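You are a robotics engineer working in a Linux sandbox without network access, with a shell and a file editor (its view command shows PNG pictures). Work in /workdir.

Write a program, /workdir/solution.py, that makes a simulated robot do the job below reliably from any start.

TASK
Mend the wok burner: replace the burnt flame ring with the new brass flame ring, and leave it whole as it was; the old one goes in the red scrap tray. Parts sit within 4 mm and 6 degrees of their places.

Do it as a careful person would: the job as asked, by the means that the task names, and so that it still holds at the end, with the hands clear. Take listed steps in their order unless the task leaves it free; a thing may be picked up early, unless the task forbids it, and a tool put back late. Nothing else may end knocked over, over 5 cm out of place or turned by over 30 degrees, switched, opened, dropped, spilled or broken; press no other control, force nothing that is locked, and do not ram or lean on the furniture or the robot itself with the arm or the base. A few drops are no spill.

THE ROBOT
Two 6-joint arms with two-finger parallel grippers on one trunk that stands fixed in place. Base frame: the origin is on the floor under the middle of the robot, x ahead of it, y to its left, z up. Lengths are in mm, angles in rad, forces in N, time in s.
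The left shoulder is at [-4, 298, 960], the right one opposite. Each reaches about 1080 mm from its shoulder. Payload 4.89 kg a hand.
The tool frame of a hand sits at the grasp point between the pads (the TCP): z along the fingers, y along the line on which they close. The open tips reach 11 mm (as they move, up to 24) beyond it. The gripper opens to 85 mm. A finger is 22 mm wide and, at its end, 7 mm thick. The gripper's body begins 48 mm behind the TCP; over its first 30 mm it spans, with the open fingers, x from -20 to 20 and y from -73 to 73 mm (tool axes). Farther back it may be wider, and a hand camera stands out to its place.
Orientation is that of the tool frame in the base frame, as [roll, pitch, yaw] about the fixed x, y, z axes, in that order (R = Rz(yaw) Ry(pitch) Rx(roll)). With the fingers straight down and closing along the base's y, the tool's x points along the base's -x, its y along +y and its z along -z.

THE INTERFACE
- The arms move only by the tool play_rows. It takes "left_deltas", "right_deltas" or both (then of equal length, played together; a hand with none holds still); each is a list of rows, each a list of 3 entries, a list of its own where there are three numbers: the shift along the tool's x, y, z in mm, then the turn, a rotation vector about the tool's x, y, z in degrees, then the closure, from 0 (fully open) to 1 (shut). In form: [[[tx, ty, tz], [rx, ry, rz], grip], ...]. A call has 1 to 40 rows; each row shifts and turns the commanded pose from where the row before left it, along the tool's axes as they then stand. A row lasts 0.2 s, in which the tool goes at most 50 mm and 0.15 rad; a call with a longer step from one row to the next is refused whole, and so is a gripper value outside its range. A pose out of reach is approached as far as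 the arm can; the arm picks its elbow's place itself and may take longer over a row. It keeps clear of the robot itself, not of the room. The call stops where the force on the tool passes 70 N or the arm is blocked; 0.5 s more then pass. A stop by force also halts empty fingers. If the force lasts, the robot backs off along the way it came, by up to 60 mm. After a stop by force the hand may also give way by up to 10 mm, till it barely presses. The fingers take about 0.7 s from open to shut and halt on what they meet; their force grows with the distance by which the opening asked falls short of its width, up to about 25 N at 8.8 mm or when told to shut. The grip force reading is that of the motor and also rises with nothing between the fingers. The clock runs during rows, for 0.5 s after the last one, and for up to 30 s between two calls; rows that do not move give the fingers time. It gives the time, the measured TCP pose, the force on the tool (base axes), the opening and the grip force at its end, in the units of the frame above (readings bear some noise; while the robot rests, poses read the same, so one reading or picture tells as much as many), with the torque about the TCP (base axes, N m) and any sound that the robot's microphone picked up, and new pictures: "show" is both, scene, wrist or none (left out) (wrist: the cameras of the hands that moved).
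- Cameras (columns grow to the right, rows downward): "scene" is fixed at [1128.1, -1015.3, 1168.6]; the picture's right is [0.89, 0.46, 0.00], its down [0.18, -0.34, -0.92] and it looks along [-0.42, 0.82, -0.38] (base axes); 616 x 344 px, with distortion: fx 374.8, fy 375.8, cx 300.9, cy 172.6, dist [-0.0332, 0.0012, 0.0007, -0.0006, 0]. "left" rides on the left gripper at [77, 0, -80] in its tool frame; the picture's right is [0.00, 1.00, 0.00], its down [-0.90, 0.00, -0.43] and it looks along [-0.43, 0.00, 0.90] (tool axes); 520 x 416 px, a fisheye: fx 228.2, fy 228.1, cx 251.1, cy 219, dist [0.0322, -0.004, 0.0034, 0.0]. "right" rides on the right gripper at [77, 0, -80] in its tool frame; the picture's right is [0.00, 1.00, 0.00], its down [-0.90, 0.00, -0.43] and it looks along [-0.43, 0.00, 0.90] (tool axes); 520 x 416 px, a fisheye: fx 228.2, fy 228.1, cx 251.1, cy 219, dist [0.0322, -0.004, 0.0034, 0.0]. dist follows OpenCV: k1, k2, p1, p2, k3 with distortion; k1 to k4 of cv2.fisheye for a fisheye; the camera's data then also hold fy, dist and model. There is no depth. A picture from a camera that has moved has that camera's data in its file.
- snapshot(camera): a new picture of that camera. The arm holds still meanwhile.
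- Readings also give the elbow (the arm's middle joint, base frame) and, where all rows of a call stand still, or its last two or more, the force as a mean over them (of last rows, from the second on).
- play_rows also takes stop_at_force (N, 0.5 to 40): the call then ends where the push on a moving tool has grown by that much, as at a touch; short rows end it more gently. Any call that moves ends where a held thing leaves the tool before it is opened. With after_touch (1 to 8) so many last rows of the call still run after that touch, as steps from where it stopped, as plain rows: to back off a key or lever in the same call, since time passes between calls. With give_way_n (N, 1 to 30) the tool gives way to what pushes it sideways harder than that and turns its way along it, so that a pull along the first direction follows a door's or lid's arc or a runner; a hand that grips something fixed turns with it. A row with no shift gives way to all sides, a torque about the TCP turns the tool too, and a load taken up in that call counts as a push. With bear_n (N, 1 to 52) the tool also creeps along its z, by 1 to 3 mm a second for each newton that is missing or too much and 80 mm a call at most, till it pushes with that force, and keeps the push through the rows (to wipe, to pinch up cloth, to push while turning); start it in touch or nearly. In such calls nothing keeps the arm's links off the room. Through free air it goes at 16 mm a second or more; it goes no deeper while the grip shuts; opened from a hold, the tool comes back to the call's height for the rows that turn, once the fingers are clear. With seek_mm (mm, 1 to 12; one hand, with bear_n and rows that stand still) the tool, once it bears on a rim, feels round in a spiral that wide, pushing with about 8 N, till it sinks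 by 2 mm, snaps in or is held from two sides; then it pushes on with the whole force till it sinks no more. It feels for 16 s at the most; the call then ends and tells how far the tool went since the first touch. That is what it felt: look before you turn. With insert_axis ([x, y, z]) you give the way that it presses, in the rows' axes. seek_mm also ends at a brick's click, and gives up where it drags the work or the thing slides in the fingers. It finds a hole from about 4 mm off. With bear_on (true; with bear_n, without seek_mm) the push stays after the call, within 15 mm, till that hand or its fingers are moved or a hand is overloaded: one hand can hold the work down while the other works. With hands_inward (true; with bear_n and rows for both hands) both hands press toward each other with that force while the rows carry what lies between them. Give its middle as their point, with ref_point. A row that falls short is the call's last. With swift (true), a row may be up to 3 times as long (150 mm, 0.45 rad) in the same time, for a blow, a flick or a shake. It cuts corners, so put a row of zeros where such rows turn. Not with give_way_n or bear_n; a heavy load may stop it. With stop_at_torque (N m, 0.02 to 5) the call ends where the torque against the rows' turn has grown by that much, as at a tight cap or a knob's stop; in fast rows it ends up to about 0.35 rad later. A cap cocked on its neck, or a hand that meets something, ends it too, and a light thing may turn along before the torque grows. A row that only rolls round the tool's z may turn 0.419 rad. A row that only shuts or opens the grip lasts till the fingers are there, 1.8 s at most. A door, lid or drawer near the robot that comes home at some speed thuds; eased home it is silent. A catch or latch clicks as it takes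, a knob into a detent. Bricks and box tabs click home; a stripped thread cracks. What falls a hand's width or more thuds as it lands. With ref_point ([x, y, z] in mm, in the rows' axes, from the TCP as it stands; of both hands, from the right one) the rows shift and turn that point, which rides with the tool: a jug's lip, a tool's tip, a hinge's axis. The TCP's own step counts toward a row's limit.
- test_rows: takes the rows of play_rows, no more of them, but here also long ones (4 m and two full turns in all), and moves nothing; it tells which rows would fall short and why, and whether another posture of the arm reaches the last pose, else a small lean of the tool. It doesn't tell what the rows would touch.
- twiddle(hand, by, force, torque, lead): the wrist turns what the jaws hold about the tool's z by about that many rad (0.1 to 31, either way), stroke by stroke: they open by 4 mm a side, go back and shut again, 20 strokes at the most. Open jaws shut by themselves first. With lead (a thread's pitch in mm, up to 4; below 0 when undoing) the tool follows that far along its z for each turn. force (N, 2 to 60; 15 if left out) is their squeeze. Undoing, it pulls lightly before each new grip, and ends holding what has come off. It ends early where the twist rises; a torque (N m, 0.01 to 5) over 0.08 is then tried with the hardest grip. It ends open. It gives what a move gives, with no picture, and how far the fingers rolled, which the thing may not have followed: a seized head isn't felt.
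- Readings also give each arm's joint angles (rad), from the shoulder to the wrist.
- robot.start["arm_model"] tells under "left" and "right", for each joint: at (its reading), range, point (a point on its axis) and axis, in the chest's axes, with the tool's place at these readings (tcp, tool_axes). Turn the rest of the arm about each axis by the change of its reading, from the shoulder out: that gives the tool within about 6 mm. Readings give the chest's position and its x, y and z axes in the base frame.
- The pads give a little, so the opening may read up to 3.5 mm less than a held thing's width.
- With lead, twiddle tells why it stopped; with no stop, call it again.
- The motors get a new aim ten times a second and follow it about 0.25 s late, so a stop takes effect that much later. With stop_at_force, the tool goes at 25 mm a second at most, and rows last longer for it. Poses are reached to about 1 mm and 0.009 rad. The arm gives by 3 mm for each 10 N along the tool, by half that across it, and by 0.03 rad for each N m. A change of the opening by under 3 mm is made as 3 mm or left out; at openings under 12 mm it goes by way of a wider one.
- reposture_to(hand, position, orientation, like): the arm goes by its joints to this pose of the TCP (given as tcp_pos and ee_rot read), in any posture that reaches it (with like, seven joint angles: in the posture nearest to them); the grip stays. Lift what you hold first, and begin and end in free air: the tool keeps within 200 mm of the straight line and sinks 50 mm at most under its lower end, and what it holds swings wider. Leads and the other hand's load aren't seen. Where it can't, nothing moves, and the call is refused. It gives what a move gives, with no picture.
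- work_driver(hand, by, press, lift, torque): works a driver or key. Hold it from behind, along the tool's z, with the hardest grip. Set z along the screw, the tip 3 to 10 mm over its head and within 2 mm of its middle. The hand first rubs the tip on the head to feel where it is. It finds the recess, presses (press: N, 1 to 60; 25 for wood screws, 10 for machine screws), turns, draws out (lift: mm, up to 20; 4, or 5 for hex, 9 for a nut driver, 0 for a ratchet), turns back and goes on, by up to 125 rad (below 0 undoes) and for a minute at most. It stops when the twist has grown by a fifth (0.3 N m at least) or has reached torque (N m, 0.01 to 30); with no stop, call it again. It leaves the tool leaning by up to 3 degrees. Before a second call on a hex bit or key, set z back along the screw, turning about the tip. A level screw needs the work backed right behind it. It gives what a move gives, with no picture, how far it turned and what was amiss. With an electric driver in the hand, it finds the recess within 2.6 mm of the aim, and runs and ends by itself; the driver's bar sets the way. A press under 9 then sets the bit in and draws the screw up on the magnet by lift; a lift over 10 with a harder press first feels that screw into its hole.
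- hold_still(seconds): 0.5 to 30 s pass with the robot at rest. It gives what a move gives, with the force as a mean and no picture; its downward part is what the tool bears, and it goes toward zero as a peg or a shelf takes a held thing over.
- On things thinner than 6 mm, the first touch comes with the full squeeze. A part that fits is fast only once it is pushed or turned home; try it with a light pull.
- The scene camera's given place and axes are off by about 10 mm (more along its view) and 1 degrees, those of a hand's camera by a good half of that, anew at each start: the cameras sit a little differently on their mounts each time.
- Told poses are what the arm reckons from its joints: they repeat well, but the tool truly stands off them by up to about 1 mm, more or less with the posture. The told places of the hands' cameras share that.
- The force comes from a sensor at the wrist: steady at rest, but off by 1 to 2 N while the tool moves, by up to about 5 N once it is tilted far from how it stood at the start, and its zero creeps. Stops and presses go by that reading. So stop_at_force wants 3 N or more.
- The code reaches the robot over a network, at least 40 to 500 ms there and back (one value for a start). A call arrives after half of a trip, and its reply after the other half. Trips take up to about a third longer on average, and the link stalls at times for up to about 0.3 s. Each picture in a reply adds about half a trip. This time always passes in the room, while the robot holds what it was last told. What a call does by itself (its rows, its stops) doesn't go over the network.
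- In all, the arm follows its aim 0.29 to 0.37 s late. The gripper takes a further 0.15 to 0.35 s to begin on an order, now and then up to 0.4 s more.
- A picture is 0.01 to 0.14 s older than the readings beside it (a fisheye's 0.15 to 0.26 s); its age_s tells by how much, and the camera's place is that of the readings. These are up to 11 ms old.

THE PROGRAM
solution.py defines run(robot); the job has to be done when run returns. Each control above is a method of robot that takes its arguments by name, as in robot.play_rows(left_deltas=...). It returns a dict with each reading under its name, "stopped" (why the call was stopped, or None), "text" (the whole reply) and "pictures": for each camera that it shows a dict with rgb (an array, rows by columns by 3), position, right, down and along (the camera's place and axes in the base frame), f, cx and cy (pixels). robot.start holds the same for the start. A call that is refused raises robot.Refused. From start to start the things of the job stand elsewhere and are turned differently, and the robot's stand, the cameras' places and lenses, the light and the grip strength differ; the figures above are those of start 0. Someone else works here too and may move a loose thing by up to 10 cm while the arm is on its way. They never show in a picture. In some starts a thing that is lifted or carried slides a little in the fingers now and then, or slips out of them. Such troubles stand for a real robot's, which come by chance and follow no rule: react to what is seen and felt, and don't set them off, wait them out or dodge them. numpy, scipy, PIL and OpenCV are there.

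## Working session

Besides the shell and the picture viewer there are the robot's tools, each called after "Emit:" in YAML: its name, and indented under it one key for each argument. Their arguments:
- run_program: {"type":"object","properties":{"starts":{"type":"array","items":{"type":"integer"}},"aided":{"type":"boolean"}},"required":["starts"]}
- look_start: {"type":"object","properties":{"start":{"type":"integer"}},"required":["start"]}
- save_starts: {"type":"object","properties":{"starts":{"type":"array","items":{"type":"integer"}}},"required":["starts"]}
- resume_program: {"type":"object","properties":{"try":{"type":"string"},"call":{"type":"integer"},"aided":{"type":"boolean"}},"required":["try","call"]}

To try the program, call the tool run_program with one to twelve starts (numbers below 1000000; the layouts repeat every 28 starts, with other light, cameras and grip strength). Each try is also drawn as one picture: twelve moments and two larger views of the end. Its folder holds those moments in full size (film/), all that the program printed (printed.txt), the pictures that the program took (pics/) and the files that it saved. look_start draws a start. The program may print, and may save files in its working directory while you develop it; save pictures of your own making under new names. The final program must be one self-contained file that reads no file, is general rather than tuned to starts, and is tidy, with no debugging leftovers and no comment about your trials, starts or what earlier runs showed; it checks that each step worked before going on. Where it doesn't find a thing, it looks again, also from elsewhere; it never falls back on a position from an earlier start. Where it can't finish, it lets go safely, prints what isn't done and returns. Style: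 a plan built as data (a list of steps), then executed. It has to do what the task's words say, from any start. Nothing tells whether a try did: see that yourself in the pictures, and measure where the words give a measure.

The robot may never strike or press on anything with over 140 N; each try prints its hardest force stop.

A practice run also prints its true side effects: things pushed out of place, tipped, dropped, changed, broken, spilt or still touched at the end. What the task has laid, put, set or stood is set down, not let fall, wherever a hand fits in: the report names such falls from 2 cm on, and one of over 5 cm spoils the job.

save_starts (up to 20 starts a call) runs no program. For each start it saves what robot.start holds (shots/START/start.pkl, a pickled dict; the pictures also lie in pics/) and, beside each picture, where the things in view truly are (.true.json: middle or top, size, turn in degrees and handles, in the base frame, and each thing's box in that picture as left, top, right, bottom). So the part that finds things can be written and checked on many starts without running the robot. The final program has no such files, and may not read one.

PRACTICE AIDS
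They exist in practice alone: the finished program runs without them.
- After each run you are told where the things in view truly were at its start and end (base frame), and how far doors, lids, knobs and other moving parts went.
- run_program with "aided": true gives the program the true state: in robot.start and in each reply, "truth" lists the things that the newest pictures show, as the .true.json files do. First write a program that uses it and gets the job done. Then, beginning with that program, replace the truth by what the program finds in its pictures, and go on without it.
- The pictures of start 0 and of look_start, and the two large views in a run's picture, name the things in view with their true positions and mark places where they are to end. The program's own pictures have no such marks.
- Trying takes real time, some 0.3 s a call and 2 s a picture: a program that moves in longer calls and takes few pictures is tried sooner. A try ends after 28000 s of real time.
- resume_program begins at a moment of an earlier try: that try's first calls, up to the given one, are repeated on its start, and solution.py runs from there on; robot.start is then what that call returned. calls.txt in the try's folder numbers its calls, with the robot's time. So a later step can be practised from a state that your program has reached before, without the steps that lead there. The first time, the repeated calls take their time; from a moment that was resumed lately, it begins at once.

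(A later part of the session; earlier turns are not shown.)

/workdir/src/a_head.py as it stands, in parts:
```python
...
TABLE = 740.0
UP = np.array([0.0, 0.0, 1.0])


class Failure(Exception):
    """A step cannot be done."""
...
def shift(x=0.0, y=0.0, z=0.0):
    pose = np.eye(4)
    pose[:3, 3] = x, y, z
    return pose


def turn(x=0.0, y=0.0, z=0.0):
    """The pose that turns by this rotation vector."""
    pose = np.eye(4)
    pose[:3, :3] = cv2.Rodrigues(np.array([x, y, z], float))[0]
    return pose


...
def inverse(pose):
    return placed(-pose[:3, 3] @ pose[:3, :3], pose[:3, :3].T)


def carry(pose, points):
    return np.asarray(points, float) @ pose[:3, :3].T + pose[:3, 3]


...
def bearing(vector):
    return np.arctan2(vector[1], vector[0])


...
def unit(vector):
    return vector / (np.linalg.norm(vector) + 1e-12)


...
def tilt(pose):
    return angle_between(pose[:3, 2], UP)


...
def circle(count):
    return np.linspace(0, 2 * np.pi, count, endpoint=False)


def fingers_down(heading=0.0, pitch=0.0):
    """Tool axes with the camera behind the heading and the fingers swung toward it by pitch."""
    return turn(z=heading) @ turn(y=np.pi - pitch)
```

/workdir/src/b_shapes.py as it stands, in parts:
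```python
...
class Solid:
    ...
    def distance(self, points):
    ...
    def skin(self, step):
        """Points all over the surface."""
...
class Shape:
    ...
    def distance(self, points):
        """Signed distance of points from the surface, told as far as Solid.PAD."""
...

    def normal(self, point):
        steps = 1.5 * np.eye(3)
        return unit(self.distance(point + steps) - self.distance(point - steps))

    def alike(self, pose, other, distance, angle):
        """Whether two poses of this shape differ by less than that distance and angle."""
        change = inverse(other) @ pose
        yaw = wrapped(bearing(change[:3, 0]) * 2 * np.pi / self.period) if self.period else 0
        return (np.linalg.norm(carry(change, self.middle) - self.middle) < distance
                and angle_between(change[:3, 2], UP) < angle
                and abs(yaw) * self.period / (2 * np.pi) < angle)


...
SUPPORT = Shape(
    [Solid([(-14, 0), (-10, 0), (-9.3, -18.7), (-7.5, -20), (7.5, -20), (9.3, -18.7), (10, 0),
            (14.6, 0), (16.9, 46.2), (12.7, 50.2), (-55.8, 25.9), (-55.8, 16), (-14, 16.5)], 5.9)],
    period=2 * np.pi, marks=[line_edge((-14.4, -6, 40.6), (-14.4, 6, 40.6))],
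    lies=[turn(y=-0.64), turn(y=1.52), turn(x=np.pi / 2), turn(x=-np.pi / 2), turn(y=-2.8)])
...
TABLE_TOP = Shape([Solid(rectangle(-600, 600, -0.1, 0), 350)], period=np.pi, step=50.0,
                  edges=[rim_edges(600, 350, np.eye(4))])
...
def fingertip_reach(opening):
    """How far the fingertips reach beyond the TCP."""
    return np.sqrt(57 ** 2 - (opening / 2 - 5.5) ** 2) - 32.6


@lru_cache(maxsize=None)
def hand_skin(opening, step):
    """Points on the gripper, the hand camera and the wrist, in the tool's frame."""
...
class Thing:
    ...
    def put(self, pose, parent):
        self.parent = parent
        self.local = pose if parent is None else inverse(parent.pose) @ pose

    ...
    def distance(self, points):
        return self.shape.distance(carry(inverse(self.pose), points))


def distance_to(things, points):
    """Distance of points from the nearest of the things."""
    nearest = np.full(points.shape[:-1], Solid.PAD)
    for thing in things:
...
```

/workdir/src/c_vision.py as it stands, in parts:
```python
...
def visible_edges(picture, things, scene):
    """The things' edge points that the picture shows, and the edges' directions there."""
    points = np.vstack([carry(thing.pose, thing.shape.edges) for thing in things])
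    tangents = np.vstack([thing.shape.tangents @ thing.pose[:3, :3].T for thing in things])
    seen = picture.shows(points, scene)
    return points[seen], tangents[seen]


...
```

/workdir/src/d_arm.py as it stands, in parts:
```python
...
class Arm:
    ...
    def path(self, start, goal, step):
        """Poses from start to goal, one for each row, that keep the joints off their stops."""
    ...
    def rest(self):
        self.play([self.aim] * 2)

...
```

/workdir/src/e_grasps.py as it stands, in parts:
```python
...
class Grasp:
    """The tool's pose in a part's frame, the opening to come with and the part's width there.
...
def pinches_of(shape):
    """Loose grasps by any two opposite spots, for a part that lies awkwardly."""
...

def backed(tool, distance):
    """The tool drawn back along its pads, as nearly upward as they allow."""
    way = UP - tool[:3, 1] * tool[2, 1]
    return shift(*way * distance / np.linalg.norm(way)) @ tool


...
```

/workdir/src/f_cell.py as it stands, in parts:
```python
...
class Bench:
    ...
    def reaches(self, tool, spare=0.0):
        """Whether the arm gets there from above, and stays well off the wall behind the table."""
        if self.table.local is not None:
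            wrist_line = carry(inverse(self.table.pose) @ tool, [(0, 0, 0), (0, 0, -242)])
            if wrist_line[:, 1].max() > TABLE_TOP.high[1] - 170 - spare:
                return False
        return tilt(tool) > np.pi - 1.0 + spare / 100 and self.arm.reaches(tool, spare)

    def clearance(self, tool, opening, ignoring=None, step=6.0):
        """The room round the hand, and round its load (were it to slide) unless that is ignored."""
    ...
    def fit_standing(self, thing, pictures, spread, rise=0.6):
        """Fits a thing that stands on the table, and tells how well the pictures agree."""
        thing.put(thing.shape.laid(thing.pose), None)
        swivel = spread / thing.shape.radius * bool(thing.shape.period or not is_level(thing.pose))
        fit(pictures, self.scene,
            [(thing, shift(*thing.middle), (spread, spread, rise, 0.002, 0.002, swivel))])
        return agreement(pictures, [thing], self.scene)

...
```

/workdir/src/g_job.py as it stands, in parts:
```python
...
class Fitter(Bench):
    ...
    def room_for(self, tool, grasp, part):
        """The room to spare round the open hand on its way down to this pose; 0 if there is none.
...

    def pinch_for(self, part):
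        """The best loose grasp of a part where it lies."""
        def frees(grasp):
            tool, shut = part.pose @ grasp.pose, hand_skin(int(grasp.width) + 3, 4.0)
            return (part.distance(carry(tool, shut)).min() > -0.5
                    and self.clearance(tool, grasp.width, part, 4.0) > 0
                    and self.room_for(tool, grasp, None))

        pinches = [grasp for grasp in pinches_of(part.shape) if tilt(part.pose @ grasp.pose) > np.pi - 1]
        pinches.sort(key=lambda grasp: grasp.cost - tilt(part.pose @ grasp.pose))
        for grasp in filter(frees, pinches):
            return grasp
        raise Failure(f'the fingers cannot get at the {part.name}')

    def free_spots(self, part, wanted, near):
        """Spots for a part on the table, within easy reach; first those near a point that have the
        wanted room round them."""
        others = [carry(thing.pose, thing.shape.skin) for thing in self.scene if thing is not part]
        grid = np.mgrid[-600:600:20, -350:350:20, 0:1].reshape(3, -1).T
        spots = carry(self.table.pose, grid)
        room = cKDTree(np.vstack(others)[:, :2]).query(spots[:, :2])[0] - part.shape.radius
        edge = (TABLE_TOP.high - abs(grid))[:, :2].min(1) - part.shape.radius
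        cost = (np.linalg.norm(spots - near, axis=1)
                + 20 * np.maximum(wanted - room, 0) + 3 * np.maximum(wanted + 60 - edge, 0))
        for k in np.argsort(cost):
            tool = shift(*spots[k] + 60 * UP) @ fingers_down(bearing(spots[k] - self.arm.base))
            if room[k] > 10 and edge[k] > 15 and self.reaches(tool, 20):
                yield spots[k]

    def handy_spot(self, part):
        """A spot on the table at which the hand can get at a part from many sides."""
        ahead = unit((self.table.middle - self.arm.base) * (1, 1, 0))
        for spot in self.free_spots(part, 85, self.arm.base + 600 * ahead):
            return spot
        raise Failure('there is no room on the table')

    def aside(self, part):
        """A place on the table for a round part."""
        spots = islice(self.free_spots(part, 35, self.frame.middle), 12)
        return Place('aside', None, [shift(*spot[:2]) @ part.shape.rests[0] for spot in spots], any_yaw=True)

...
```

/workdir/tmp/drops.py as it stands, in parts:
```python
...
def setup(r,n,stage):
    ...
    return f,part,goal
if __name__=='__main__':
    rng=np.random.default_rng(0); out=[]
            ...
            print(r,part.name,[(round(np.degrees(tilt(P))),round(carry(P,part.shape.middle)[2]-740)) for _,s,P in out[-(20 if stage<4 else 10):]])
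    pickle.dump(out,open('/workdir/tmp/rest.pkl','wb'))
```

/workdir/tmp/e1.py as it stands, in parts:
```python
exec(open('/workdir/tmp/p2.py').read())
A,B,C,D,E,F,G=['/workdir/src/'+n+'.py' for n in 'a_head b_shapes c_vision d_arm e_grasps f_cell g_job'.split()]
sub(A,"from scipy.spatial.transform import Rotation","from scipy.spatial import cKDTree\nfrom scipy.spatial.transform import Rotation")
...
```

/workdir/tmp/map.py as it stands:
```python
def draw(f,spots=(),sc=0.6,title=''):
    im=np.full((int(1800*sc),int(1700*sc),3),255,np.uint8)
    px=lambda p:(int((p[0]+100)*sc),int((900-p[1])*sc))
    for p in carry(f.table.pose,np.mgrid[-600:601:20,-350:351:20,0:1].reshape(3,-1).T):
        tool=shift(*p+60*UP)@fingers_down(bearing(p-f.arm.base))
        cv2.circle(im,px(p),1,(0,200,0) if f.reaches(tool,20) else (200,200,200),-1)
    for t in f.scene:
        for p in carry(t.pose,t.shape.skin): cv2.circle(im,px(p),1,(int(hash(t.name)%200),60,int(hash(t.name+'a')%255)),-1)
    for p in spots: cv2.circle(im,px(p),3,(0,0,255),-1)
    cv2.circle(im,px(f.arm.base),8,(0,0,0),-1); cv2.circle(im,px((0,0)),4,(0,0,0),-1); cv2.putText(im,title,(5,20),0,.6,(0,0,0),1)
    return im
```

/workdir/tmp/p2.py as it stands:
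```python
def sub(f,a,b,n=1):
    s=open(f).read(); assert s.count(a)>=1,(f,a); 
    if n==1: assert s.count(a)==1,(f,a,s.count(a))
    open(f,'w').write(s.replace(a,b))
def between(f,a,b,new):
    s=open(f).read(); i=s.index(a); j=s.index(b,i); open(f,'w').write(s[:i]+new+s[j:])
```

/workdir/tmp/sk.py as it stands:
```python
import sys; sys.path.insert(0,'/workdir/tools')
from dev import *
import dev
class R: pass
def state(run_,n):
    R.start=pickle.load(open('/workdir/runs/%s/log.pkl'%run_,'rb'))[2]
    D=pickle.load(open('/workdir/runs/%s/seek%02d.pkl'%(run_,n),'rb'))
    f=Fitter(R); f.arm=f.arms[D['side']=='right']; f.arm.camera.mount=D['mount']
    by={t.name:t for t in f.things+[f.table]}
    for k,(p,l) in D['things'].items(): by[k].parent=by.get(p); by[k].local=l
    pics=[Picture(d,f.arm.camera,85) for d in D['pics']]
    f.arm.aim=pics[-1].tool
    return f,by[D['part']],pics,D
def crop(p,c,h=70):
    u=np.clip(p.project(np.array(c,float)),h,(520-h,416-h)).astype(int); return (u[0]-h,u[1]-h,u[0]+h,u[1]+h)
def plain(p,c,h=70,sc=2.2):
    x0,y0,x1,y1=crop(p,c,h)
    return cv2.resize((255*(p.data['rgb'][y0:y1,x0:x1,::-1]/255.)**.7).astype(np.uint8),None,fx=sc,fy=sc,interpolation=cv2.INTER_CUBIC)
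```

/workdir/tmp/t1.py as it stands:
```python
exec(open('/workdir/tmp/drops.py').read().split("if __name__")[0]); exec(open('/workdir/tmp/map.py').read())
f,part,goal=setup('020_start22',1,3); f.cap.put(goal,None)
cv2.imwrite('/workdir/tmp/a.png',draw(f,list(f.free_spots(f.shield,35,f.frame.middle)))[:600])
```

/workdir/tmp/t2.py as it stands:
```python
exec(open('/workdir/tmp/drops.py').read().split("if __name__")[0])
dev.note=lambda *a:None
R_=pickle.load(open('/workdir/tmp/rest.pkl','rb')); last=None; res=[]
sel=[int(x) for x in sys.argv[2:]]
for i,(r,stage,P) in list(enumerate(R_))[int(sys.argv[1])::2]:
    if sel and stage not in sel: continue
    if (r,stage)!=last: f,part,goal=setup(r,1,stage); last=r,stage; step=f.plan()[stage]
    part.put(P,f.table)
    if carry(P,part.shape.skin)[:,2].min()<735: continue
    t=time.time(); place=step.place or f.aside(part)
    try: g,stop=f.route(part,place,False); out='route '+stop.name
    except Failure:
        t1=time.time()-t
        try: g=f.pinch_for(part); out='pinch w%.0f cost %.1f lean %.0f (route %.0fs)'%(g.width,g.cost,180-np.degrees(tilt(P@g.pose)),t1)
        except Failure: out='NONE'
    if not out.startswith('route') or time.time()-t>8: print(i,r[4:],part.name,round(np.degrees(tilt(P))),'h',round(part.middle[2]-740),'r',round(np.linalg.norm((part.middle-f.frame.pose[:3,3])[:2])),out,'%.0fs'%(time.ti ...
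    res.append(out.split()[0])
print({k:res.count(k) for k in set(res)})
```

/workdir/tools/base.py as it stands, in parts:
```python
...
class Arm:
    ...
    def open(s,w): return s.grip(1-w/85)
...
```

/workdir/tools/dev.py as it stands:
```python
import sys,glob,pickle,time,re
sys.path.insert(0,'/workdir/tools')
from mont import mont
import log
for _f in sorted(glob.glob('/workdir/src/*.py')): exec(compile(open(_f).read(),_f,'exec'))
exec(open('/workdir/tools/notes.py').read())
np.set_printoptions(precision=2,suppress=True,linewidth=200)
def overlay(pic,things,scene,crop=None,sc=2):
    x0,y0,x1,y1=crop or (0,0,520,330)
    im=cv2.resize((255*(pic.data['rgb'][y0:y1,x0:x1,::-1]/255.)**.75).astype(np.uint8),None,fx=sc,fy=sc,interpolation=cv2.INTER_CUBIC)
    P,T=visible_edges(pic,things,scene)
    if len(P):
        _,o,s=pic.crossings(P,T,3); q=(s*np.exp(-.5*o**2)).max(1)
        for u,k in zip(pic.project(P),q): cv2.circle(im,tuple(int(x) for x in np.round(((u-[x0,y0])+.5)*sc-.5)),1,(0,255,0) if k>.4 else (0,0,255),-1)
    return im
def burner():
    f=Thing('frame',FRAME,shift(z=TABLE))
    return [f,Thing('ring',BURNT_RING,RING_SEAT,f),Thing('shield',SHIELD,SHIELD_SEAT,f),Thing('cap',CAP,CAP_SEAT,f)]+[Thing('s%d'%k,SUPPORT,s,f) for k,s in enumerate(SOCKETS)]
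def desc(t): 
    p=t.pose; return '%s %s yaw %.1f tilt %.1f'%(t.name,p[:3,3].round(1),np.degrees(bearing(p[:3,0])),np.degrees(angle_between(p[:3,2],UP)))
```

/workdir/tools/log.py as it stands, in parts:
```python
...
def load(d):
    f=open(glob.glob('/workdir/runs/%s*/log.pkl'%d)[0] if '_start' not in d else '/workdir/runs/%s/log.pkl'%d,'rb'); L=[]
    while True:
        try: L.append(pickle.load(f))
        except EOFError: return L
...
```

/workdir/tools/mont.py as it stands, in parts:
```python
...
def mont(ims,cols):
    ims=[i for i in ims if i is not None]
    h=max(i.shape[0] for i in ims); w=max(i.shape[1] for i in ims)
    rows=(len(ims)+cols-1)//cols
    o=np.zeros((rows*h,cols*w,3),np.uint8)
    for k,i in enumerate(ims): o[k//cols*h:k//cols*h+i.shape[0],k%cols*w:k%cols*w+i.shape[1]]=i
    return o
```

View /workdir/tmp/a.png

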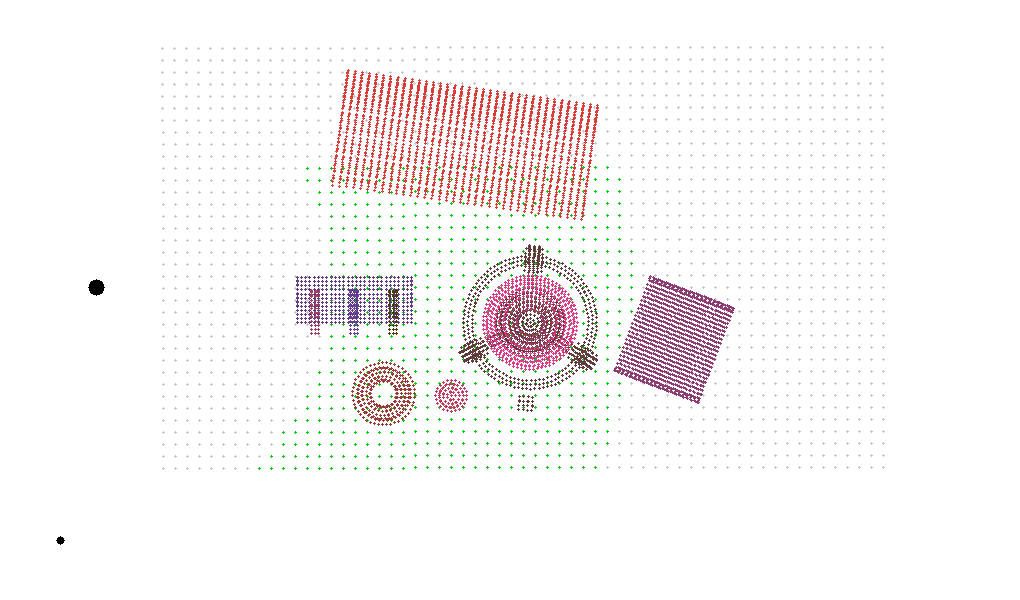

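```bash
cd /workdir && cat > tmp/e2.py <<'EOF'
exec(open('/workdir/tmp/p2.py').read())
A,B,C,D,E,F,G=['/workdir/src/'+n+'.py' for n in 'a_head b_shapes c_vision d_arm e_grasps f_cell g_job'.split()]
between(G,"    def free_spots(","    def handy_spot(",'''    def free_spots(self, part, wanted, near):
        """Free spots for a part on the table, some way apart.

        First come those near a point that are within easy reach and have the wanted room round them.
        """
        others = [carry(thing.pose, thing.shape.skin) for thing in self.scene if thing is not part]
        grid = np.mgrid[-600:600:10, -350:350:10, 0:1].reshape(3, -1).T
        spots, radius = carry(self.table.pose, grid), part.shape.radius
        room = cKDTree(np.vstack(others)[:, :2]).query(spots[:, :2])[0] - radius
        edge = (TABLE_TOP.high - abs(grid))[:, :2].min(1) - radius
        stretch = abs(np.linalg.norm((spots - self.arm.base)[:, :2], axis=1) - 580)
        lacks = np.maximum([wanted - room, wanted + 60 - edge, stretch - 210, grid[:, 1] - 150], 0)
        cost = np.linalg.norm(spots - near, axis=1) + (20, 3, 10, 10) @ lacks
        free = (room > 10) & (edge > 15) & (stretch < 250 + radius)
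        while free.any():
            spot = spots[free][cost[free].argmin()]
            free &= np.linalg.norm(spots - spot, axis=1) > 25
            yield spot

''')
sub(G,"self.free_spots(part, 35, self.frame.middle), 12)","self.free_spots(part, 35, self.frame.middle), 20)")
EOF
python tmp/e2.py; python tmp/t1.py; python tmp/drops.py | tail -11 | cut -c1-200;  (timeout 500 python tmp/t2.py 0 > tmp/o0.txt 2>&1 & timeout 500 python tmp/t2.py 1 > tmp/o1.txt 2>&1; wait); sort -n tmp/o0.txt tmp/o1.txt
```

```text
020_start22 burner cap [(0, 13), (21, 95), (90, 26), (0, 13), (10, 13), (0, 95), (0, 13), (18, 95), (0, 95), (48, 95), (0, 95), (55, 103), (19, 94), (0, 13), (8, 98), (0, 95), (0, 13), (36, 100), (81,
020_start22 wind shield [(28, 69), (0, 15), (16, 56), (14, 56), (1, 99), (28, 67), (1, 99), (17, 58), (16, 86), (29, 68)]
020_start22 burnt flame ring [(19, 87), (180, 11), (13, 27), (161, 29), (11, 74), (18, 31), (12, 26), (12, 73), (17, 85), (0, 15)]
020_start22 brass flame ring [(1, 94), (0, 11), (160, 26), (0, 11), (129, 41), (0, 11), (0, 11), (156, 28), (21, 89), (0, 11)]
020_start24 pan support 1 [(87, 35), (90, 6), (90, 6), (90, 6), (90, 6), (90, 6), (73, 87), (90, 6), (160, 22), (132, 20), (90, 33), (90, 6), (90, 6), (55, 19), (63, 19), (90, 6), (90, 6), (90, 6), (9
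020_start24 pan support 2 [(160, 22), (88, 26), (48, 21), (90, 6), (87, 35), (88, 11), (89, 18), (64, 32), (89, 21), (89, 19), (90, 6), (160, 22), (90, 6), (78, 36), (87, 35), (90, 6), (90, 6), (90, 6
020_start24 pan support 3 [(90, 6), (85, 8), (61, 93), (90, 6), (91, 104), (88, 23), (90, 6), (82, 100), (90, 6), (88, 28), (89, 20), (90, 6), (102, 36), (60, 45), (43, 22), (90, 6), (120, 17), (67, 9
020_start24 burner cap [(161, 16), (9, 12), (9, 94), (60, 103), (8, 94), (7, 97), (56, 102), (0, 13), (0, 13), (7, 97), (0, 13), (0, 13), (0, 13), (0, 95), (8, 97), (0, 95), (0, 86), (83, 87), (8, 12)
020_start24 wind shield [(0, 15), (23, 63), (1, 98), (0, 100), (16, 95), (11, 29), (11, 30), (23, 67), (16, 93), (0, 15)]
020_start24 burnt flame ring [(86, 53), (3, 76), (17, 85), (0, 15), (4, 76), (0, 15), (11, 25), (10, 75), (11, 25), (15, 72)]
020_start24 brass flame ring [(11, 87), (7, 77), (54, 49), (180, 11), (22, 91), (21, 89), (0, 11), (0, 11), (21, 88), (20, 88)]
0 start20 pan support 1 87 h 35 r 147 route on the table 10s
1 start20 pan support 1 127 h 19 r 268 pinch w19 cost 0.6 lean 6 (route 9s) 10s
2 start20 pan support 1 90 h 6 r 135 NONE 9s
4 start20 pan support 1 90 h 6 r 154 pinch w72 cost 0.6 lean 21 (route 8s) 8s
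5 start20 pan support 1 90 h 33 r 178 route on the table 10s
6 start20 pan support 1 90 h 6 r 133 NONE 10s
7 start20 pan support 1 67 h 15 r 128 pinch w64 cost 0.3 lean 17 (route 9s) 9s
8 start20 pan support 1 87 h 35 r 152 pinch w12 cost -0.5 lean 1 (route 10s) 10s
9 start20 pan support 1 90 h 6 r 161 pinch w72 cost 0.0 lean 20 (route 10s) 10s
11 start20 pan support 1 90 h 6 r 176 NONE 9s
12 start20 pan support 1 90 h 6 r 150 NONE 10s
14 start20 pan support 1 87 h 35 r 146 pinch w12 cost -0.6 lean 5 (route 10s) 11s
15 start20 pan support 1 90 h 6 r 201 route on the table 9s
16 start20 pan support 1 90 h 6 r 163 pinch w65 cost 0.3 lean 10 (route 8s) 8s
18 start20 pan support 1 160 h 22 r 257 pinch w12 cost -0.6 lean 1 (route 14s) 14s
19 start20 pan support 1 90 h 6 r 144 NONE 10s
20 start20 pan support 2 87 h 35 r 133 pinch w12 cost -0.3 lean 2 (route 11s) 11s
21 start20 pan support 2 90 h 6 r 194 pinch w72 cost 0.0 lean 10 (route 9s) 9s
22 start20 pan support 2 87 h 35 r 137 pinch w18 cost -0.2 lean 8 (route 10s) 10s
24 start20 pan support 2 138 h 21 r 144 NONE 13s
27 start20 pan support 2 160 h 22 r 126 NONE 13s
28 start20 pan support 2 90 h 6 r 275 route on the table 9s
31 start20 pan support 2 90 h 6 r 212 route on the table 8s
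32 start20 pan support 2 87 h 35 r 170 pinch w12 cost -0.3 lean 2 (route 10s) 10s
33 start20 pan support 2 64 h 17 r 124 NONE 10s
34 start20 pan support 2 160 h 22 r 127 pinch w12 cost -0.1 lean 1 (route 11s) 11s
35 start20 pan support 2 87 h 35 r 199 pinch w12 cost -0.5 lean 1 (route 10s) 10s
36 start20 pan support 2 90 h 6 r 205 pinch w72 cost 0.0 lean 20 (route 8s) 8s
37 start20 pan support 2 89 h 22 r 128 pinch w19 cost 0.0 lean 43 (route 8s) 8s
38 start20 pan support 2 90 h 6 r 218 pinch w65 cost 0.3 lean 18 (route 8s) 8s
39 start20 pan support 2 37 h 21 r 138 pinch w12 cost -0.1 lean 2 (route 12s) 12s
40 start20 pan support 3 57 h 94 r 42 NONE 9s
42 start20 pan support 3 90 h 6 r 218 pinch w65 cost 0.3 lean 20 (route 9s) 9s
43 start20 pan support 3 90 h 6 r 177 pinch w65 cost 0.3 lean 10 (route 9s) 9s
44 start20 pan support 3 130 h 95 r 64 pinch w12 cost 0.0 lean 45 (route 9s) 9s
46 start20 pan support 3 62 h 87 r 47 NONE 9s
47 start20 pan support 3 90 h 6 r 187 NONE 8s
49 start20 pan support 3 90 h 6 r 151 pinch w65 cost 0.3 lean 10 (route 9s) 9s
53 start20 pan support 3 37 h 21 r 174 pinch w12 cost -0.6 lean 5 (route 11s) 11s
55 start20 pan support 3 88 h 95 r 37 pinch w13 cost 0.8 lean 7 (route 8s) 8s
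57 start20 pan support 3 87 h 105 r 51 pinch w12 cost -0.6 lean 5 (route 10s) 10s
59 start20 pan support 3 56 h 43 r 123 pinch w12 cost -0.2 lean 6 (route 11s) 11s
102 start20 brass flame ring 180 h 11 r 231 NONE 9s
110 start22 pan support 1 90 h 6 r 188 pinch w72 cost 0.0 lean 10 (route 8s) 8s
111 start22 pan support 1 90 h 6 r 173 pinch w64 cost 0.3 lean 20 (route 6s) 6s
113 start22 pan support 1 90 h 6 r 167 pinch w72 cost 0.0 lean 10 (route 7s) 8s
114 start22 pan support 1 90 h 6 r 196 pinch w72 cost 0.0 lean 10 (route 7s) 7s
117 start22 pan support 1 128 h 19 r 335 NONE 8s
118 start22 pan support 1 118 h 16 r 230 pinch w72 cost 0.0 lean 16 (route 6s) 6s
119 start22 pan support 1 90 h 6 r 157 pinch w72 cost 0.0 lean 10 (route 7s) 8s
120 start22 pan support 1 90 h 6 r 185 pinch w72 cost 0.6 lean 6 (route 6s) 6s
123 start22 pan support 1 90 h 6 r 193 pinch w72 cost 0.0 lean 20 (route 6s) 6s
124 start22 pan support 1 160 h 22 r 199 pinch w12 cost -0.6 lean 1 (route 10s) 10s
126 start22 pan support 1 90 h 6 r 176 pinch w65 cost 0.3 lean 10 (route 6s) 6s
129 start22 pan support 1 87 h 95 r 93 pinch w18 cost -0.2 lean 23 (route 7s) 7s
131 start22 pan support 2 90 h 6 r 171 NONE 7s
132 start22 pan support 2 160 h 22 r 138 pinch w12 cost 0.6 lean 4 (route 6s) 7s
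133 start22 pan support 2 160 h 22 r 195 pinch w12 cost -0.6 lean 11 (route 8s) 8s
135 start22 pan support 2 90 h 9 r 206 pinch w64 cost 0.3 lean 5 (route 6s) 6s
136 start22 pan support 2 101 h 24 r 237 pinch w64 cost -0.3 lean 19 (route 5s) 5s
137 start22 pan support 2 90 h 6 r 178 pinch w65 cost 0.3 lean 10 (route 6s) 6s
138 start22 pan support 2 160 h 22 r 145 pinch w19 cost 0.3 lean 17 (route 8s) 9s
139 start22 pan support 2 90 h 6 r 135 NONE 6s
140 start22 pan support 2 116 h 16 r 228 pinch w72 cost 0.0 lean 17 (route 6s) 6s
141 start22 pan support 2 90 h 6 r 155 pinch w64 cost 0.3 lean 10 (route 6s) 6s
142 start22 pan support 2 90 h 6 r 122 pinch w65 cost 0.3 lean 10 (route 6s) 6s
143 start22 pan support 2 90 h 6 r 169 NONE 6s
144 start22 pan support 2 90 h 6 r 161 pinch w64 cost 0.3 lean 10 (route 6s) 6s
147 start22 pan support 2 90 h 6 r 177 NONE 7s
148 start22 pan support 2 90 h 6 r 209 pinch w65 cost 0.3 lean 10 (route 6s) 6s
149 start22 pan support 2 88 h 25 r 230 pinch w64 cost 0.3 lean 18 (route 5s) 6s
150 start22 pan support 3 90 h 6 r 226 pinch w72 cost 0.0 lean 10 (route 7s) 7s
152 start22 pan support 3 136 h 21 r 386 pinch w12 cost 0.3 lean 40 (route 6s) 7s
154 start22 pan support 3 160 h 22 r 140 pinch w12 cost -0.5 lean 4 (route 9s) 9s
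155 start22 pan support 3 62 h 87 r 47 NONE 7s
156 start22 pan support 3 90 h 33 r 366 pinch w72 cost 0.0 lean 10 (route 5s) 5s
157 start22 pan support 3 160 h 22 r 177 pinch w12 cost -0.6 lean 1 (route 9s) 9s
159 start22 pan support 3 82 h 101 r 71 pinch w19 cost 0.0 lean 28 (route 5s) 6s
160 start22 pan support 3 88 h 95 r 37 pinch w13 cost 0.8 lean 7 (route 5s) 6s
162 start22 pan support 3 75 h 104 r 71 pinch w12 cost -0.4 lean 38 (route 7s) 7s
165 start22 pan support 3 87 h 35 r 156 pinch w12 cost -0.5 lean 1 (route 7s) 7s
168 start22 pan support 3 77 h 91 r 45 pinch w65 cost 0.3 lean 10 (route 6s) 6s
169 start22 pan support 3 88 h 95 r 37 pinch w13 cost 0.8 lean 7 (route 6s) 6s
172 start22 burner cap 90 h 26 r 611 NONE 7s
212 start22 brass flame ring 160 h 26 r 201 pinch w31 cost 0.3 lean 32 (route 6s) 7s
214 start22 brass flame ring 129 h 41 r 189 pinch w31 cost 0.3 lean 18 (route 8s) 8s
217 start22 brass flame ring 156 h 28 r 175 pinch w31 cost 0.3 lean 34 (route 8s) 8s
220 start24 pan support 1 87 h 35 r 147 pinch w12 cost -0.5 lean 1 (route 12s) 12s
221 start24 pan support 1 90 h 6 r 249 route on the table 9s
222 start24 pan support 1 90 h 6 r 179 pinch w72 cost 0.0 lean 10 (route 9s) 9s
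223 start24 pan support 1 90 h 6 r 152 pinch w65 cost 0.3 lean 10 (route 10s) 10s
224 start24 pan support 1 90 h 6 r 148 pinch w65 cost 0.3 lean 10 (route 10s) 10s
226 start24 pan support 1 73 h 87 r 103 route on the table 8s
227 start24 pan support 1 90 h 6 r 183 pinch w65 cost 0.3 lean 10 (route 10s) 10s
229 start24 pan support 1 132 h 20 r 173 pinch w19 cost 0.3 lean 49 (route 11s) 12s
231 start24 pan support 1 90 h 6 r 170 pinch w72 cost 0.6 lean 21 (route 9s) 9s
233 start24 pan support 1 55 h 19 r 146 pinch w64 cost 0.3 lean 24 (route 11s) 12s
```

```bash
cd /workdir && cat > tmp/t3.py <<'EOF'
exec(open('/workdir/tmp/drops.py').read().split("if __name__")[0])
R_=pickle.load(open('/workdir/tmp/rest.pkl','rb')); ims=[]
print(len(pinches_of(SUPPORT)), np.unique([g.width for g in pinches_of(SUPPORT)],return_counts=True))
for i in map(int,sys.argv[1:]):
    r,stage,P=R_[i]; f,part,goal=setup(r,1,stage); part.put(P,f.table)
    im=np.full((300,300,3),255,np.uint8); c=part.middle
    pts=[(p,t is part) for t in f.scene for p in carry(t.pose,np.vstack([s.skin(2.0) for s in t.shape.solids])) if max(abs(p-c)[:2])<100]
    for p,own in sorted(pts,key=lambda x:x[0][2]):
        h=int(np.clip((p[2]-740)*2,0,220)); cv2.circle(im,(int(150+(p[0]-c[0])*1.5),int(150-(p[1]-c[1])*1.5)),2,(0,h,255) if own else (h,h,h),-1)
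    cv2.putText(im,str(i),(3,15),0,.6,(255,0,0),2); ims.append(im)
    best={}
    for g in pinches_of(part.shape):
        T=P@g.pose
        if tilt(T)<np.pi-1: continue
        if not f.reaches(T,6): continue
        if part.distance(carry(T,hand_skin(int(g.width)+3,4.0))).min()<-.5: continue
        k=int(g.width); best[k]=max(best.get(k,-99),round(f.clearance(T,g.opening,None,4.0),1))
    print(i,dict(sorted(best.items())))
cv2.imwrite('/workdir/tmp/a.png',mont(ims,5))
EOF
python tmp/t3.py 2 6 11 12 19 24 27 33 40 46 47 117 131 143 147
```

```text
2736 (array([12., 13., 15., 16., 18., 19., 20., 21., 22., 29., 30., 49., 62., 64., 65., 66., 72.]), array([2064,   48,   24,   24,   48,   72,   96,   24,   24,   24,   48,   48,   24,   24,   48,   24,   72]))
2 {19: -7.5, 20: -7.0, 30: -10.0, 62: -0.1, 64: -0.5, 65: -2.2, 66: -8.0, 72: -4.2}
6 {19: -10.5, 20: -10.6, 30: -11.1, 62: -8.5, 64: -6.3, 65: -6.5, 72: 0.8}
11 {13: -2.9, 19: -12.0, 20: -4.5, 62: -2.5, 64: -9.5, 65: -9.5, 66: -12.0, 72: -2.3}
12 {19: -6.0, 20: -6.0, 30: -12.0, 62: -6.5, 64: -5.8, 65: -6.0, 72: -1.9}
19 {19: 0.5, 20: 0.9, 30: -2.6, 62: -6.2, 64: -6.0, 65: -5.5, 72: -0.5}
24 {12: -4.4, 19: -5.7, 20: -6.2, 29: -6.7, 30: -6.2, 64: -13.5, 65: -13.5, 72: -4.2}
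27 {12: -3.7, 19: 0.4, 20: 1.2, 29: -2.7, 30: -3.2, 72: -7.5}
33 {19: -6.2, 20: -10.0, 62: -5.5, 64: -0.4, 65: 1.0, 72: -5.5}
40 {19: -5.3, 20: -10.2, 62: -1.7, 64: -2.0, 65: -2.0, 72: 1.2}
46 {19: -2.0, 20: -2.0, 49: 0.0, 62: -3.5, 64: -3.0, 65: -2.0, 72: -2.0}
47 {13: -12.5, 19: -10.5, 20: -11.5, 30: -12.0, 62: -5.9, 64: -5.7, 65: -0.7, 66: -12.5, 72: -7.3}
117 {12: -2.0, 19: 0.5, 20: 0.9, 29: -3.5, 62: -3.9, 64: -4.2, 65: -12.1, 72: -2.8}
131 {13: -10.5, 19: -6.5, 20: -6.0, 30: -6.5, 62: -7.0, 64: -6.0, 65: -6.0, 66: -10.5, 72: -1.5}
143 {13: -11.7, 19: -9.1, 20: -6.0, 30: -7.0, 62: -9.6, 64: -8.5, 65: -8.5, 66: -10.0, 72: 0.0}
147 {13: -3.3, 15: -4.0, 18: -10.7, 19: -6.7, 20: -6.2, 30: -8.0, 62: -3.5, 64: -6.4, 65: -4.0, 66: -10.5, 72: 1.3}
```

View /workdir/tmp/a.png

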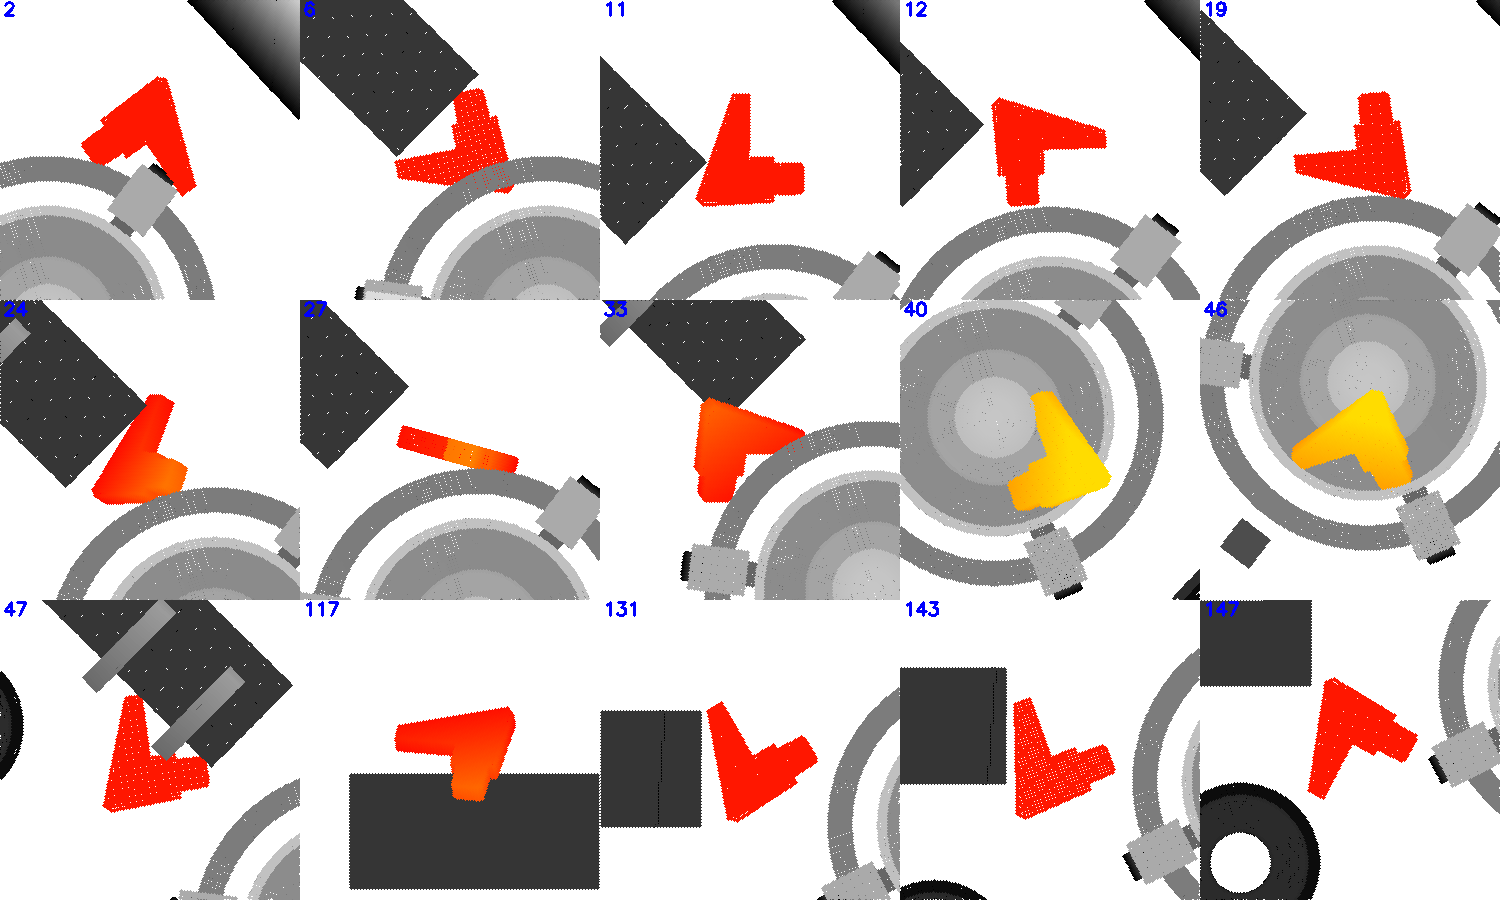

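```bash
cd /workdir && cat > tmp/e3.py <<'EOF'
exec(open('/workdir/tmp/p2.py').read())
A,B,C,D,E,F,G=['/workdir/src/'+n+'.py' for n in 'a_head b_shapes c_vision d_arm e_grasps f_cell g_job'.split()]
between(B,"    def normal(self, point):","    def alike(","")
sub(B,'''        return self.shape.distance(carry(inverse(self.pose), points))
''','''        return self.shape.distance(carry(inverse(self.pose), points))

    def normal(self, point):
        steps = 1.5 * np.eye(3)
        return unit(self.distance(point + steps) - self.distance(point - steps))
''')
between(E,"@lru_cache(maxsize=None)\ndef pinches_of","def backed(",'''def opposite_spots(part, skin):
    """Middle, direction and length of lines through a part whose ends can be pinched."""
    depths = np.arange(77.0)
    for point in RANDOM.choice(skin, 2500):
        axis = unit(RANDOM.normal(0, 0.12, 3) - part.normal(point))
        inside = part.distance(point + depths[:, None] * axis) < 0
        for length in depths[1:][inside[:-1] & ~inside[1:]]:
            if abs(axis[2]) < 0.8 and length > 4 and part.normal(point + length * axis) @ axis > 0.9:
                yield point + length / 2 * axis, axis, length


def loose_grasps(part):
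    """Grasps by whatever is at hand, for a part that lies awkwardly."""
    skin = carry(part.pose, np.vstack([solid.skin(2.0) for solid in part.shape.solids]))
    for (middle, axis, length), spread in product(opposite_spots(part, skin), (0.05, 0.25, 0.5) * 2):
        aside, depth = RANDOM.uniform((-9, 1), (9, 8))
        tips = (shift(*middle) @ turn(z=bearing(axis) - np.pi / 2) @ turn(x=np.arcsin(axis[2]))
                @ fingers_down(RANDOM.choice((0, np.pi)), RANDOM.normal(0, spread)) @ shift(aside, 0, depth))
        x, y, z = carry(inverse(tips), skin).T
        y = y[(abs(x) < 12) & (z < 1) & (abs(y) < length / 2 + 8)]
        width = np.ptp(y)
        if width < min(length + 5, 77):
            tool = tips @ shift(0, y.min() + width / 2, -fingertip_reach(width))
            cost = np.linalg.norm(middle - part.middle) / 40 + abs(aside) / 20 - depth / 8 - tilt(tool)
            yield Grasp(inverse(part.pose) @ tool, min(int(width) + 10, 85), width, cost, None)


''')
sub(A,"UP = np.array([0.0, 0.0, 1.0])\n","UP = np.array([0.0, 0.0, 1.0])\nRANDOM = np.random.default_rng(0)\n")
between(G,"    def pinch_for(","    def free_spots(",'''    def loose_grasp_for(self, part):
        """The best grasp that will at least get a part away from where it lies."""
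        for grasp in sorted(loose_grasps(part), key=lambda grasp: grasp.cost):
            tool = part.pose @ grasp.pose
            if (self.reaches(tool) and self.clearance(tool, grasp.width, part, 8.0) > 0.5
                    and self.room_for(tool, grasp, None)):
                return grasp
        raise Failure(f'the fingers cannot get at the {part.name}')

''')
EOF
python tmp/e3.py; cat > tmp/t4.py <<'EOF'
exec(open('/workdir/tmp/drops.py').read().split("if __name__")[0])
R_=pickle.load(open('/workdir/tmp/rest.pkl','rb'))
for i in map(int,sys.argv[1:]):
    r,stage,P=R_[i]; f,part,goal=setup(r,1,stage); part.put(P,f.table); t=time.time()
    n=len(list(loose_grasps(part))); t1=time.time()-t; t=time.time()
    try: g=f.loose_grasp_for(part); out='pinch w%.0f cost %.1f lean %.0f room %.1f'%(g.width,g.cost+np.pi,180-np.degrees(tilt(P@g.pose)),f.room_for(P@g.pose,g,None))
    except Failure: out='NONE'
    print(i,part.name,n,'%.1fs'%t1,out,'%.1fs'%(time.time()-t),flush=True)
EOF
python tmp/t4.py 2 6 11 12 19 24 27 33 > tmp/o0.txt 2>&1 & python tmp/t4.py 40 46 47 117 131 143 147 139 > tmp/o1.txt 2>&1; wait; cat tmp/o0.txt tmp/o1.txt
```

```text
2 pan support 1 898 0.6s pinch w51 cost 0.3 lean 7 room 3.0 1.4s
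6 pan support 1 1140 0.6s NONE 2.1s
11 pan support 1 1064 0.6s pinch w20 cost -0.2 lean 4 room 2.3 0.8s
12 pan support 1 931 0.6s pinch w33 cost 0.1 lean 1 room 2.7 1.2s
19 pan support 1 1100 0.6s pinch w73 cost -0.3 lean 3 room 3.0 0.7s
24 pan support 2 5958 1.4s NONE 10.7s
27 pan support 2 5771 1.2s pinch w21 cost 0.3 lean 14 room 2.3 3.5s
33 pan support 2 2102 0.8s pinch w50 cost 0.5 lean 13 room 3.5 1.3s
40 pan support 3 2652 0.9s pinch w73 cost -0.1 lean 11 room 2.2 1.0s
46 pan support 3 3190 1.0s NONE 5.3s
47 pan support 3 1112 0.6s NONE 2.2s
117 pan support 1 5073 1.2s pinch w21 cost 0.2 lean 3 room 4.3 1.3s
131 pan support 2 1118 0.6s pinch w72 cost -0.1 lean 2 room 1.8 0.9s
143 pan support 2 968 0.6s pinch w72 cost -0.1 lean 3 room 4.0 0.9s
147 pan support 2 969 0.6s pinch w22 cost -0.4 lean 0 room 2.7 0.7s
139 pan support 2 1023 0.6s pinch w18 cost 0.2 lean 8 room 3.1 1.2s
```

```bash
cd /workdir && cat > tmp/t5.py <<'EOF'
exec(open('/workdir/tmp/sk.py').read())
import os
ims=[]
for r in ('020_start20','020_start22','020_start24','020_start25','020_start26','020_start27'):
    f0,_,_,_=state(r,1)
    for n in range(1,30):
        if not os.path.exists('/workdir/runs/%s/seek%02d.pkl'%(r,n)): break
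        f,part,pics,D=state(r,n)
        if D['half']<100: continue
        part.parent=part.local=None; out=[]
        for t,t0 in zip(f.things,f0.things):
            if t.name in ('scrap tray','slotted block','brass flame ring','burner frame'):
                t.local=t0.local
                sh=[len(visible_edges(p,[t],f.scene)[0])/len(t.shape.edges) for p in pics]
                if sum(sh)>.25:
                    s=f.fit_standing(t,pics,2.5); out.append('%s %.2f (%.1f)'%(t.name[:5],s,sum(sh)))
                    if s<.45 and t.name=='scrap tray' and len(ims)<8: ims+=[overlay(p,[t],f.scene,crop=(0,0,520,416),sc=0.75) for p in pics]
        print(r[4:],n,len(pics),out)
cv2.imwrite('/workdir/tmp/a.png',mont(ims,4))
EOF
python tmp/t5.py
```

```text
start20 1 4 ['burne 0.71 (1.0)', 'slott 0.93 (3.0)', 'brass 0.82 (2.8)', 'scrap 0.68 (1.1)']
start20 3 4 ['burne 0.70 (0.9)', 'slott 0.92 (2.9)', 'brass 0.83 (1.8)', 'scrap 0.64 (1.2)']
start22 1 4 ['burne 0.78 (1.2)', 'slott 0.88 (1.3)', 'brass 0.83 (1.7)', 'scrap 0.65 (2.0)']
start22 3 4 ['burne 0.81 (1.1)', 'slott 0.88 (1.1)', 'brass 0.83 (0.6)', 'scrap 0.64 (2.2)']
start22 4 4 ['burne 0.77 (1.1)', 'slott 0.87 (1.5)', 'brass 0.81 (1.9)', 'scrap 0.59 (1.3)']
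start22 5 4 ['burne 0.80 (1.3)', 'slott 0.82 (1.0)', 'brass 0.86 (1.7)', 'scrap 0.66 (2.6)']
start22 7 4 ['burne 0.76 (1.2)', 'slott 0.87 (1.7)', 'brass 0.77 (3.1)', 'scrap 0.65 (1.6)']
start22 8 3 ['burne 0.81 (0.5)', 'slott 0.66 (0.4)', 'scrap 0.73 (1.0)']
start22 9 4 ['burne 0.83 (0.5)', 'scrap 0.55 (2.8)']
start22 10 3 ['burne 0.70 (0.5)', 'slott 0.78 (0.5)', 'scrap 0.66 (0.7)']
start24 1 4 ['burne 0.78 (1.0)', 'slott 0.92 (2.5)', 'brass 0.77 (2.7)', 'scrap 0.61 (1.5)']
start24 3 4 ['burne 0.72 (0.8)', 'slott 0.72 (2.4)', 'brass 0.78 (2.7)', 'scrap 0.42 (0.9)']
start24 5 4 ['burne 0.73 (1.4)', 'slott 0.81 (1.3)', 'brass 0.82 (1.6)', 'scrap 0.62 (2.6)']
start24 6 4 ['burne 0.71 (1.3)', 'slott 0.85 (1.5)', 'brass 0.82 (2.1)', 'scrap 0.62 (2.5)']
start24 7 4 ['burne 0.78 (0.9)', 'slott 0.90 (1.1)', 'brass 0.82 (1.3)', 'scrap 0.64 (2.1)']
start24 8 4 ['burne 0.68 (0.9)', 'brass 0.73 (0.4)', 'scrap 0.60 (3.0)']
start24 9 4 ['burne 0.73 (1.2)', 'slott 0.92 (2.0)', 'brass 0.77 (3.1)', 'scrap 0.51 (1.2)']
start24 10 4 ['burne 0.77 (0.3)', 'scrap 0.60 (2.2)']
start24 11 4 ['burne 0.75 (0.8)', 'slott 0.84 (2.2)', 'brass 0.82 (1.8)', 'scrap 0.70 (1.3)']
start24 12 3 []
start24 13 4 ['scrap 0.61 (2.1)']
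start24 14 3 []
start24 15 4 ['burne 0.70 (0.8)', 'slott 0.88 (2.0)', 'brass 0.80 (2.4)', 'scrap 0.14 (0.5)']
start24 16 4 ['scrap 0.53 (1.1)']
start24 17 4 ['slott 0.67 (0.5)', 'scrap 0.72 (0.4)']
start24 18 4 ['burne 0.68 (0.5)', 'slott 0.87 (2.0)', 'brass 0.78 (0.9)']
start24 19 4 ['burne 0.57 (0.4)', 'slott 0.87 (0.7)', 'brass 0.74 (0.5)', 'scrap 0.67 (0.7)']
start25 1 4 ['burne 0.66 (1.0)', 'slott 0.89 (2.8)', 'brass 0.82 (1.5)', 'scrap 0.68 (1.7)']
start25 3 4 ['burne 0.66 (0.9)', 'slott 0.90 (1.6)', 'brass 0.73 (1.2)', 'scrap 0.65 (1.9)']
start25 5 4 ['burne 0.76 (1.3)', 'slott 0.88 (2.5)', 'brass 0.82 (2.7)', 'scrap 0.58 (2.0)']
start26 1 4 ['burne 0.69 (0.8)', 'slott 0.94 (2.8)', 'brass 0.78 (2.7)', 'scrap 0.62 (1.3)']
start26 2 4 ['burne 0.76 (0.7)', 'slott 0.91 (3.1)', 'brass 0.83 (1.4)', 'scrap 0.68 (1.3)']
start26 3 4 ['burne 0.70 (1.1)', 'slott 0.94 (2.8)', 'brass 0.80 (3.1)', 'scrap 0.62 (1.4)']
start26 5 4 ['burne 0.75 (1.1)', 'slott 0.92 (2.6)', 'brass 0.80 (2.8)', 'scrap 0.65 (1.5)']
start26 7 4 ['burne 0.76 (1.4)', 'slott 0.85 (2.1)', 'brass 0.80 (2.3)', 'scrap 0.69 (1.9)']
start27 1 4 ['burne 0.76 (1.3)', 'slott 0.89 (2.6)', 'brass 0.68 (2.4)', 'scrap 0.57 (1.8)']
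start27 2 4 ['burne 0.75 (1.1)', 'slott 0.93 (2.4)', 'brass 0.74 (3.0)', 'scrap 0.59 (1.5)']
```

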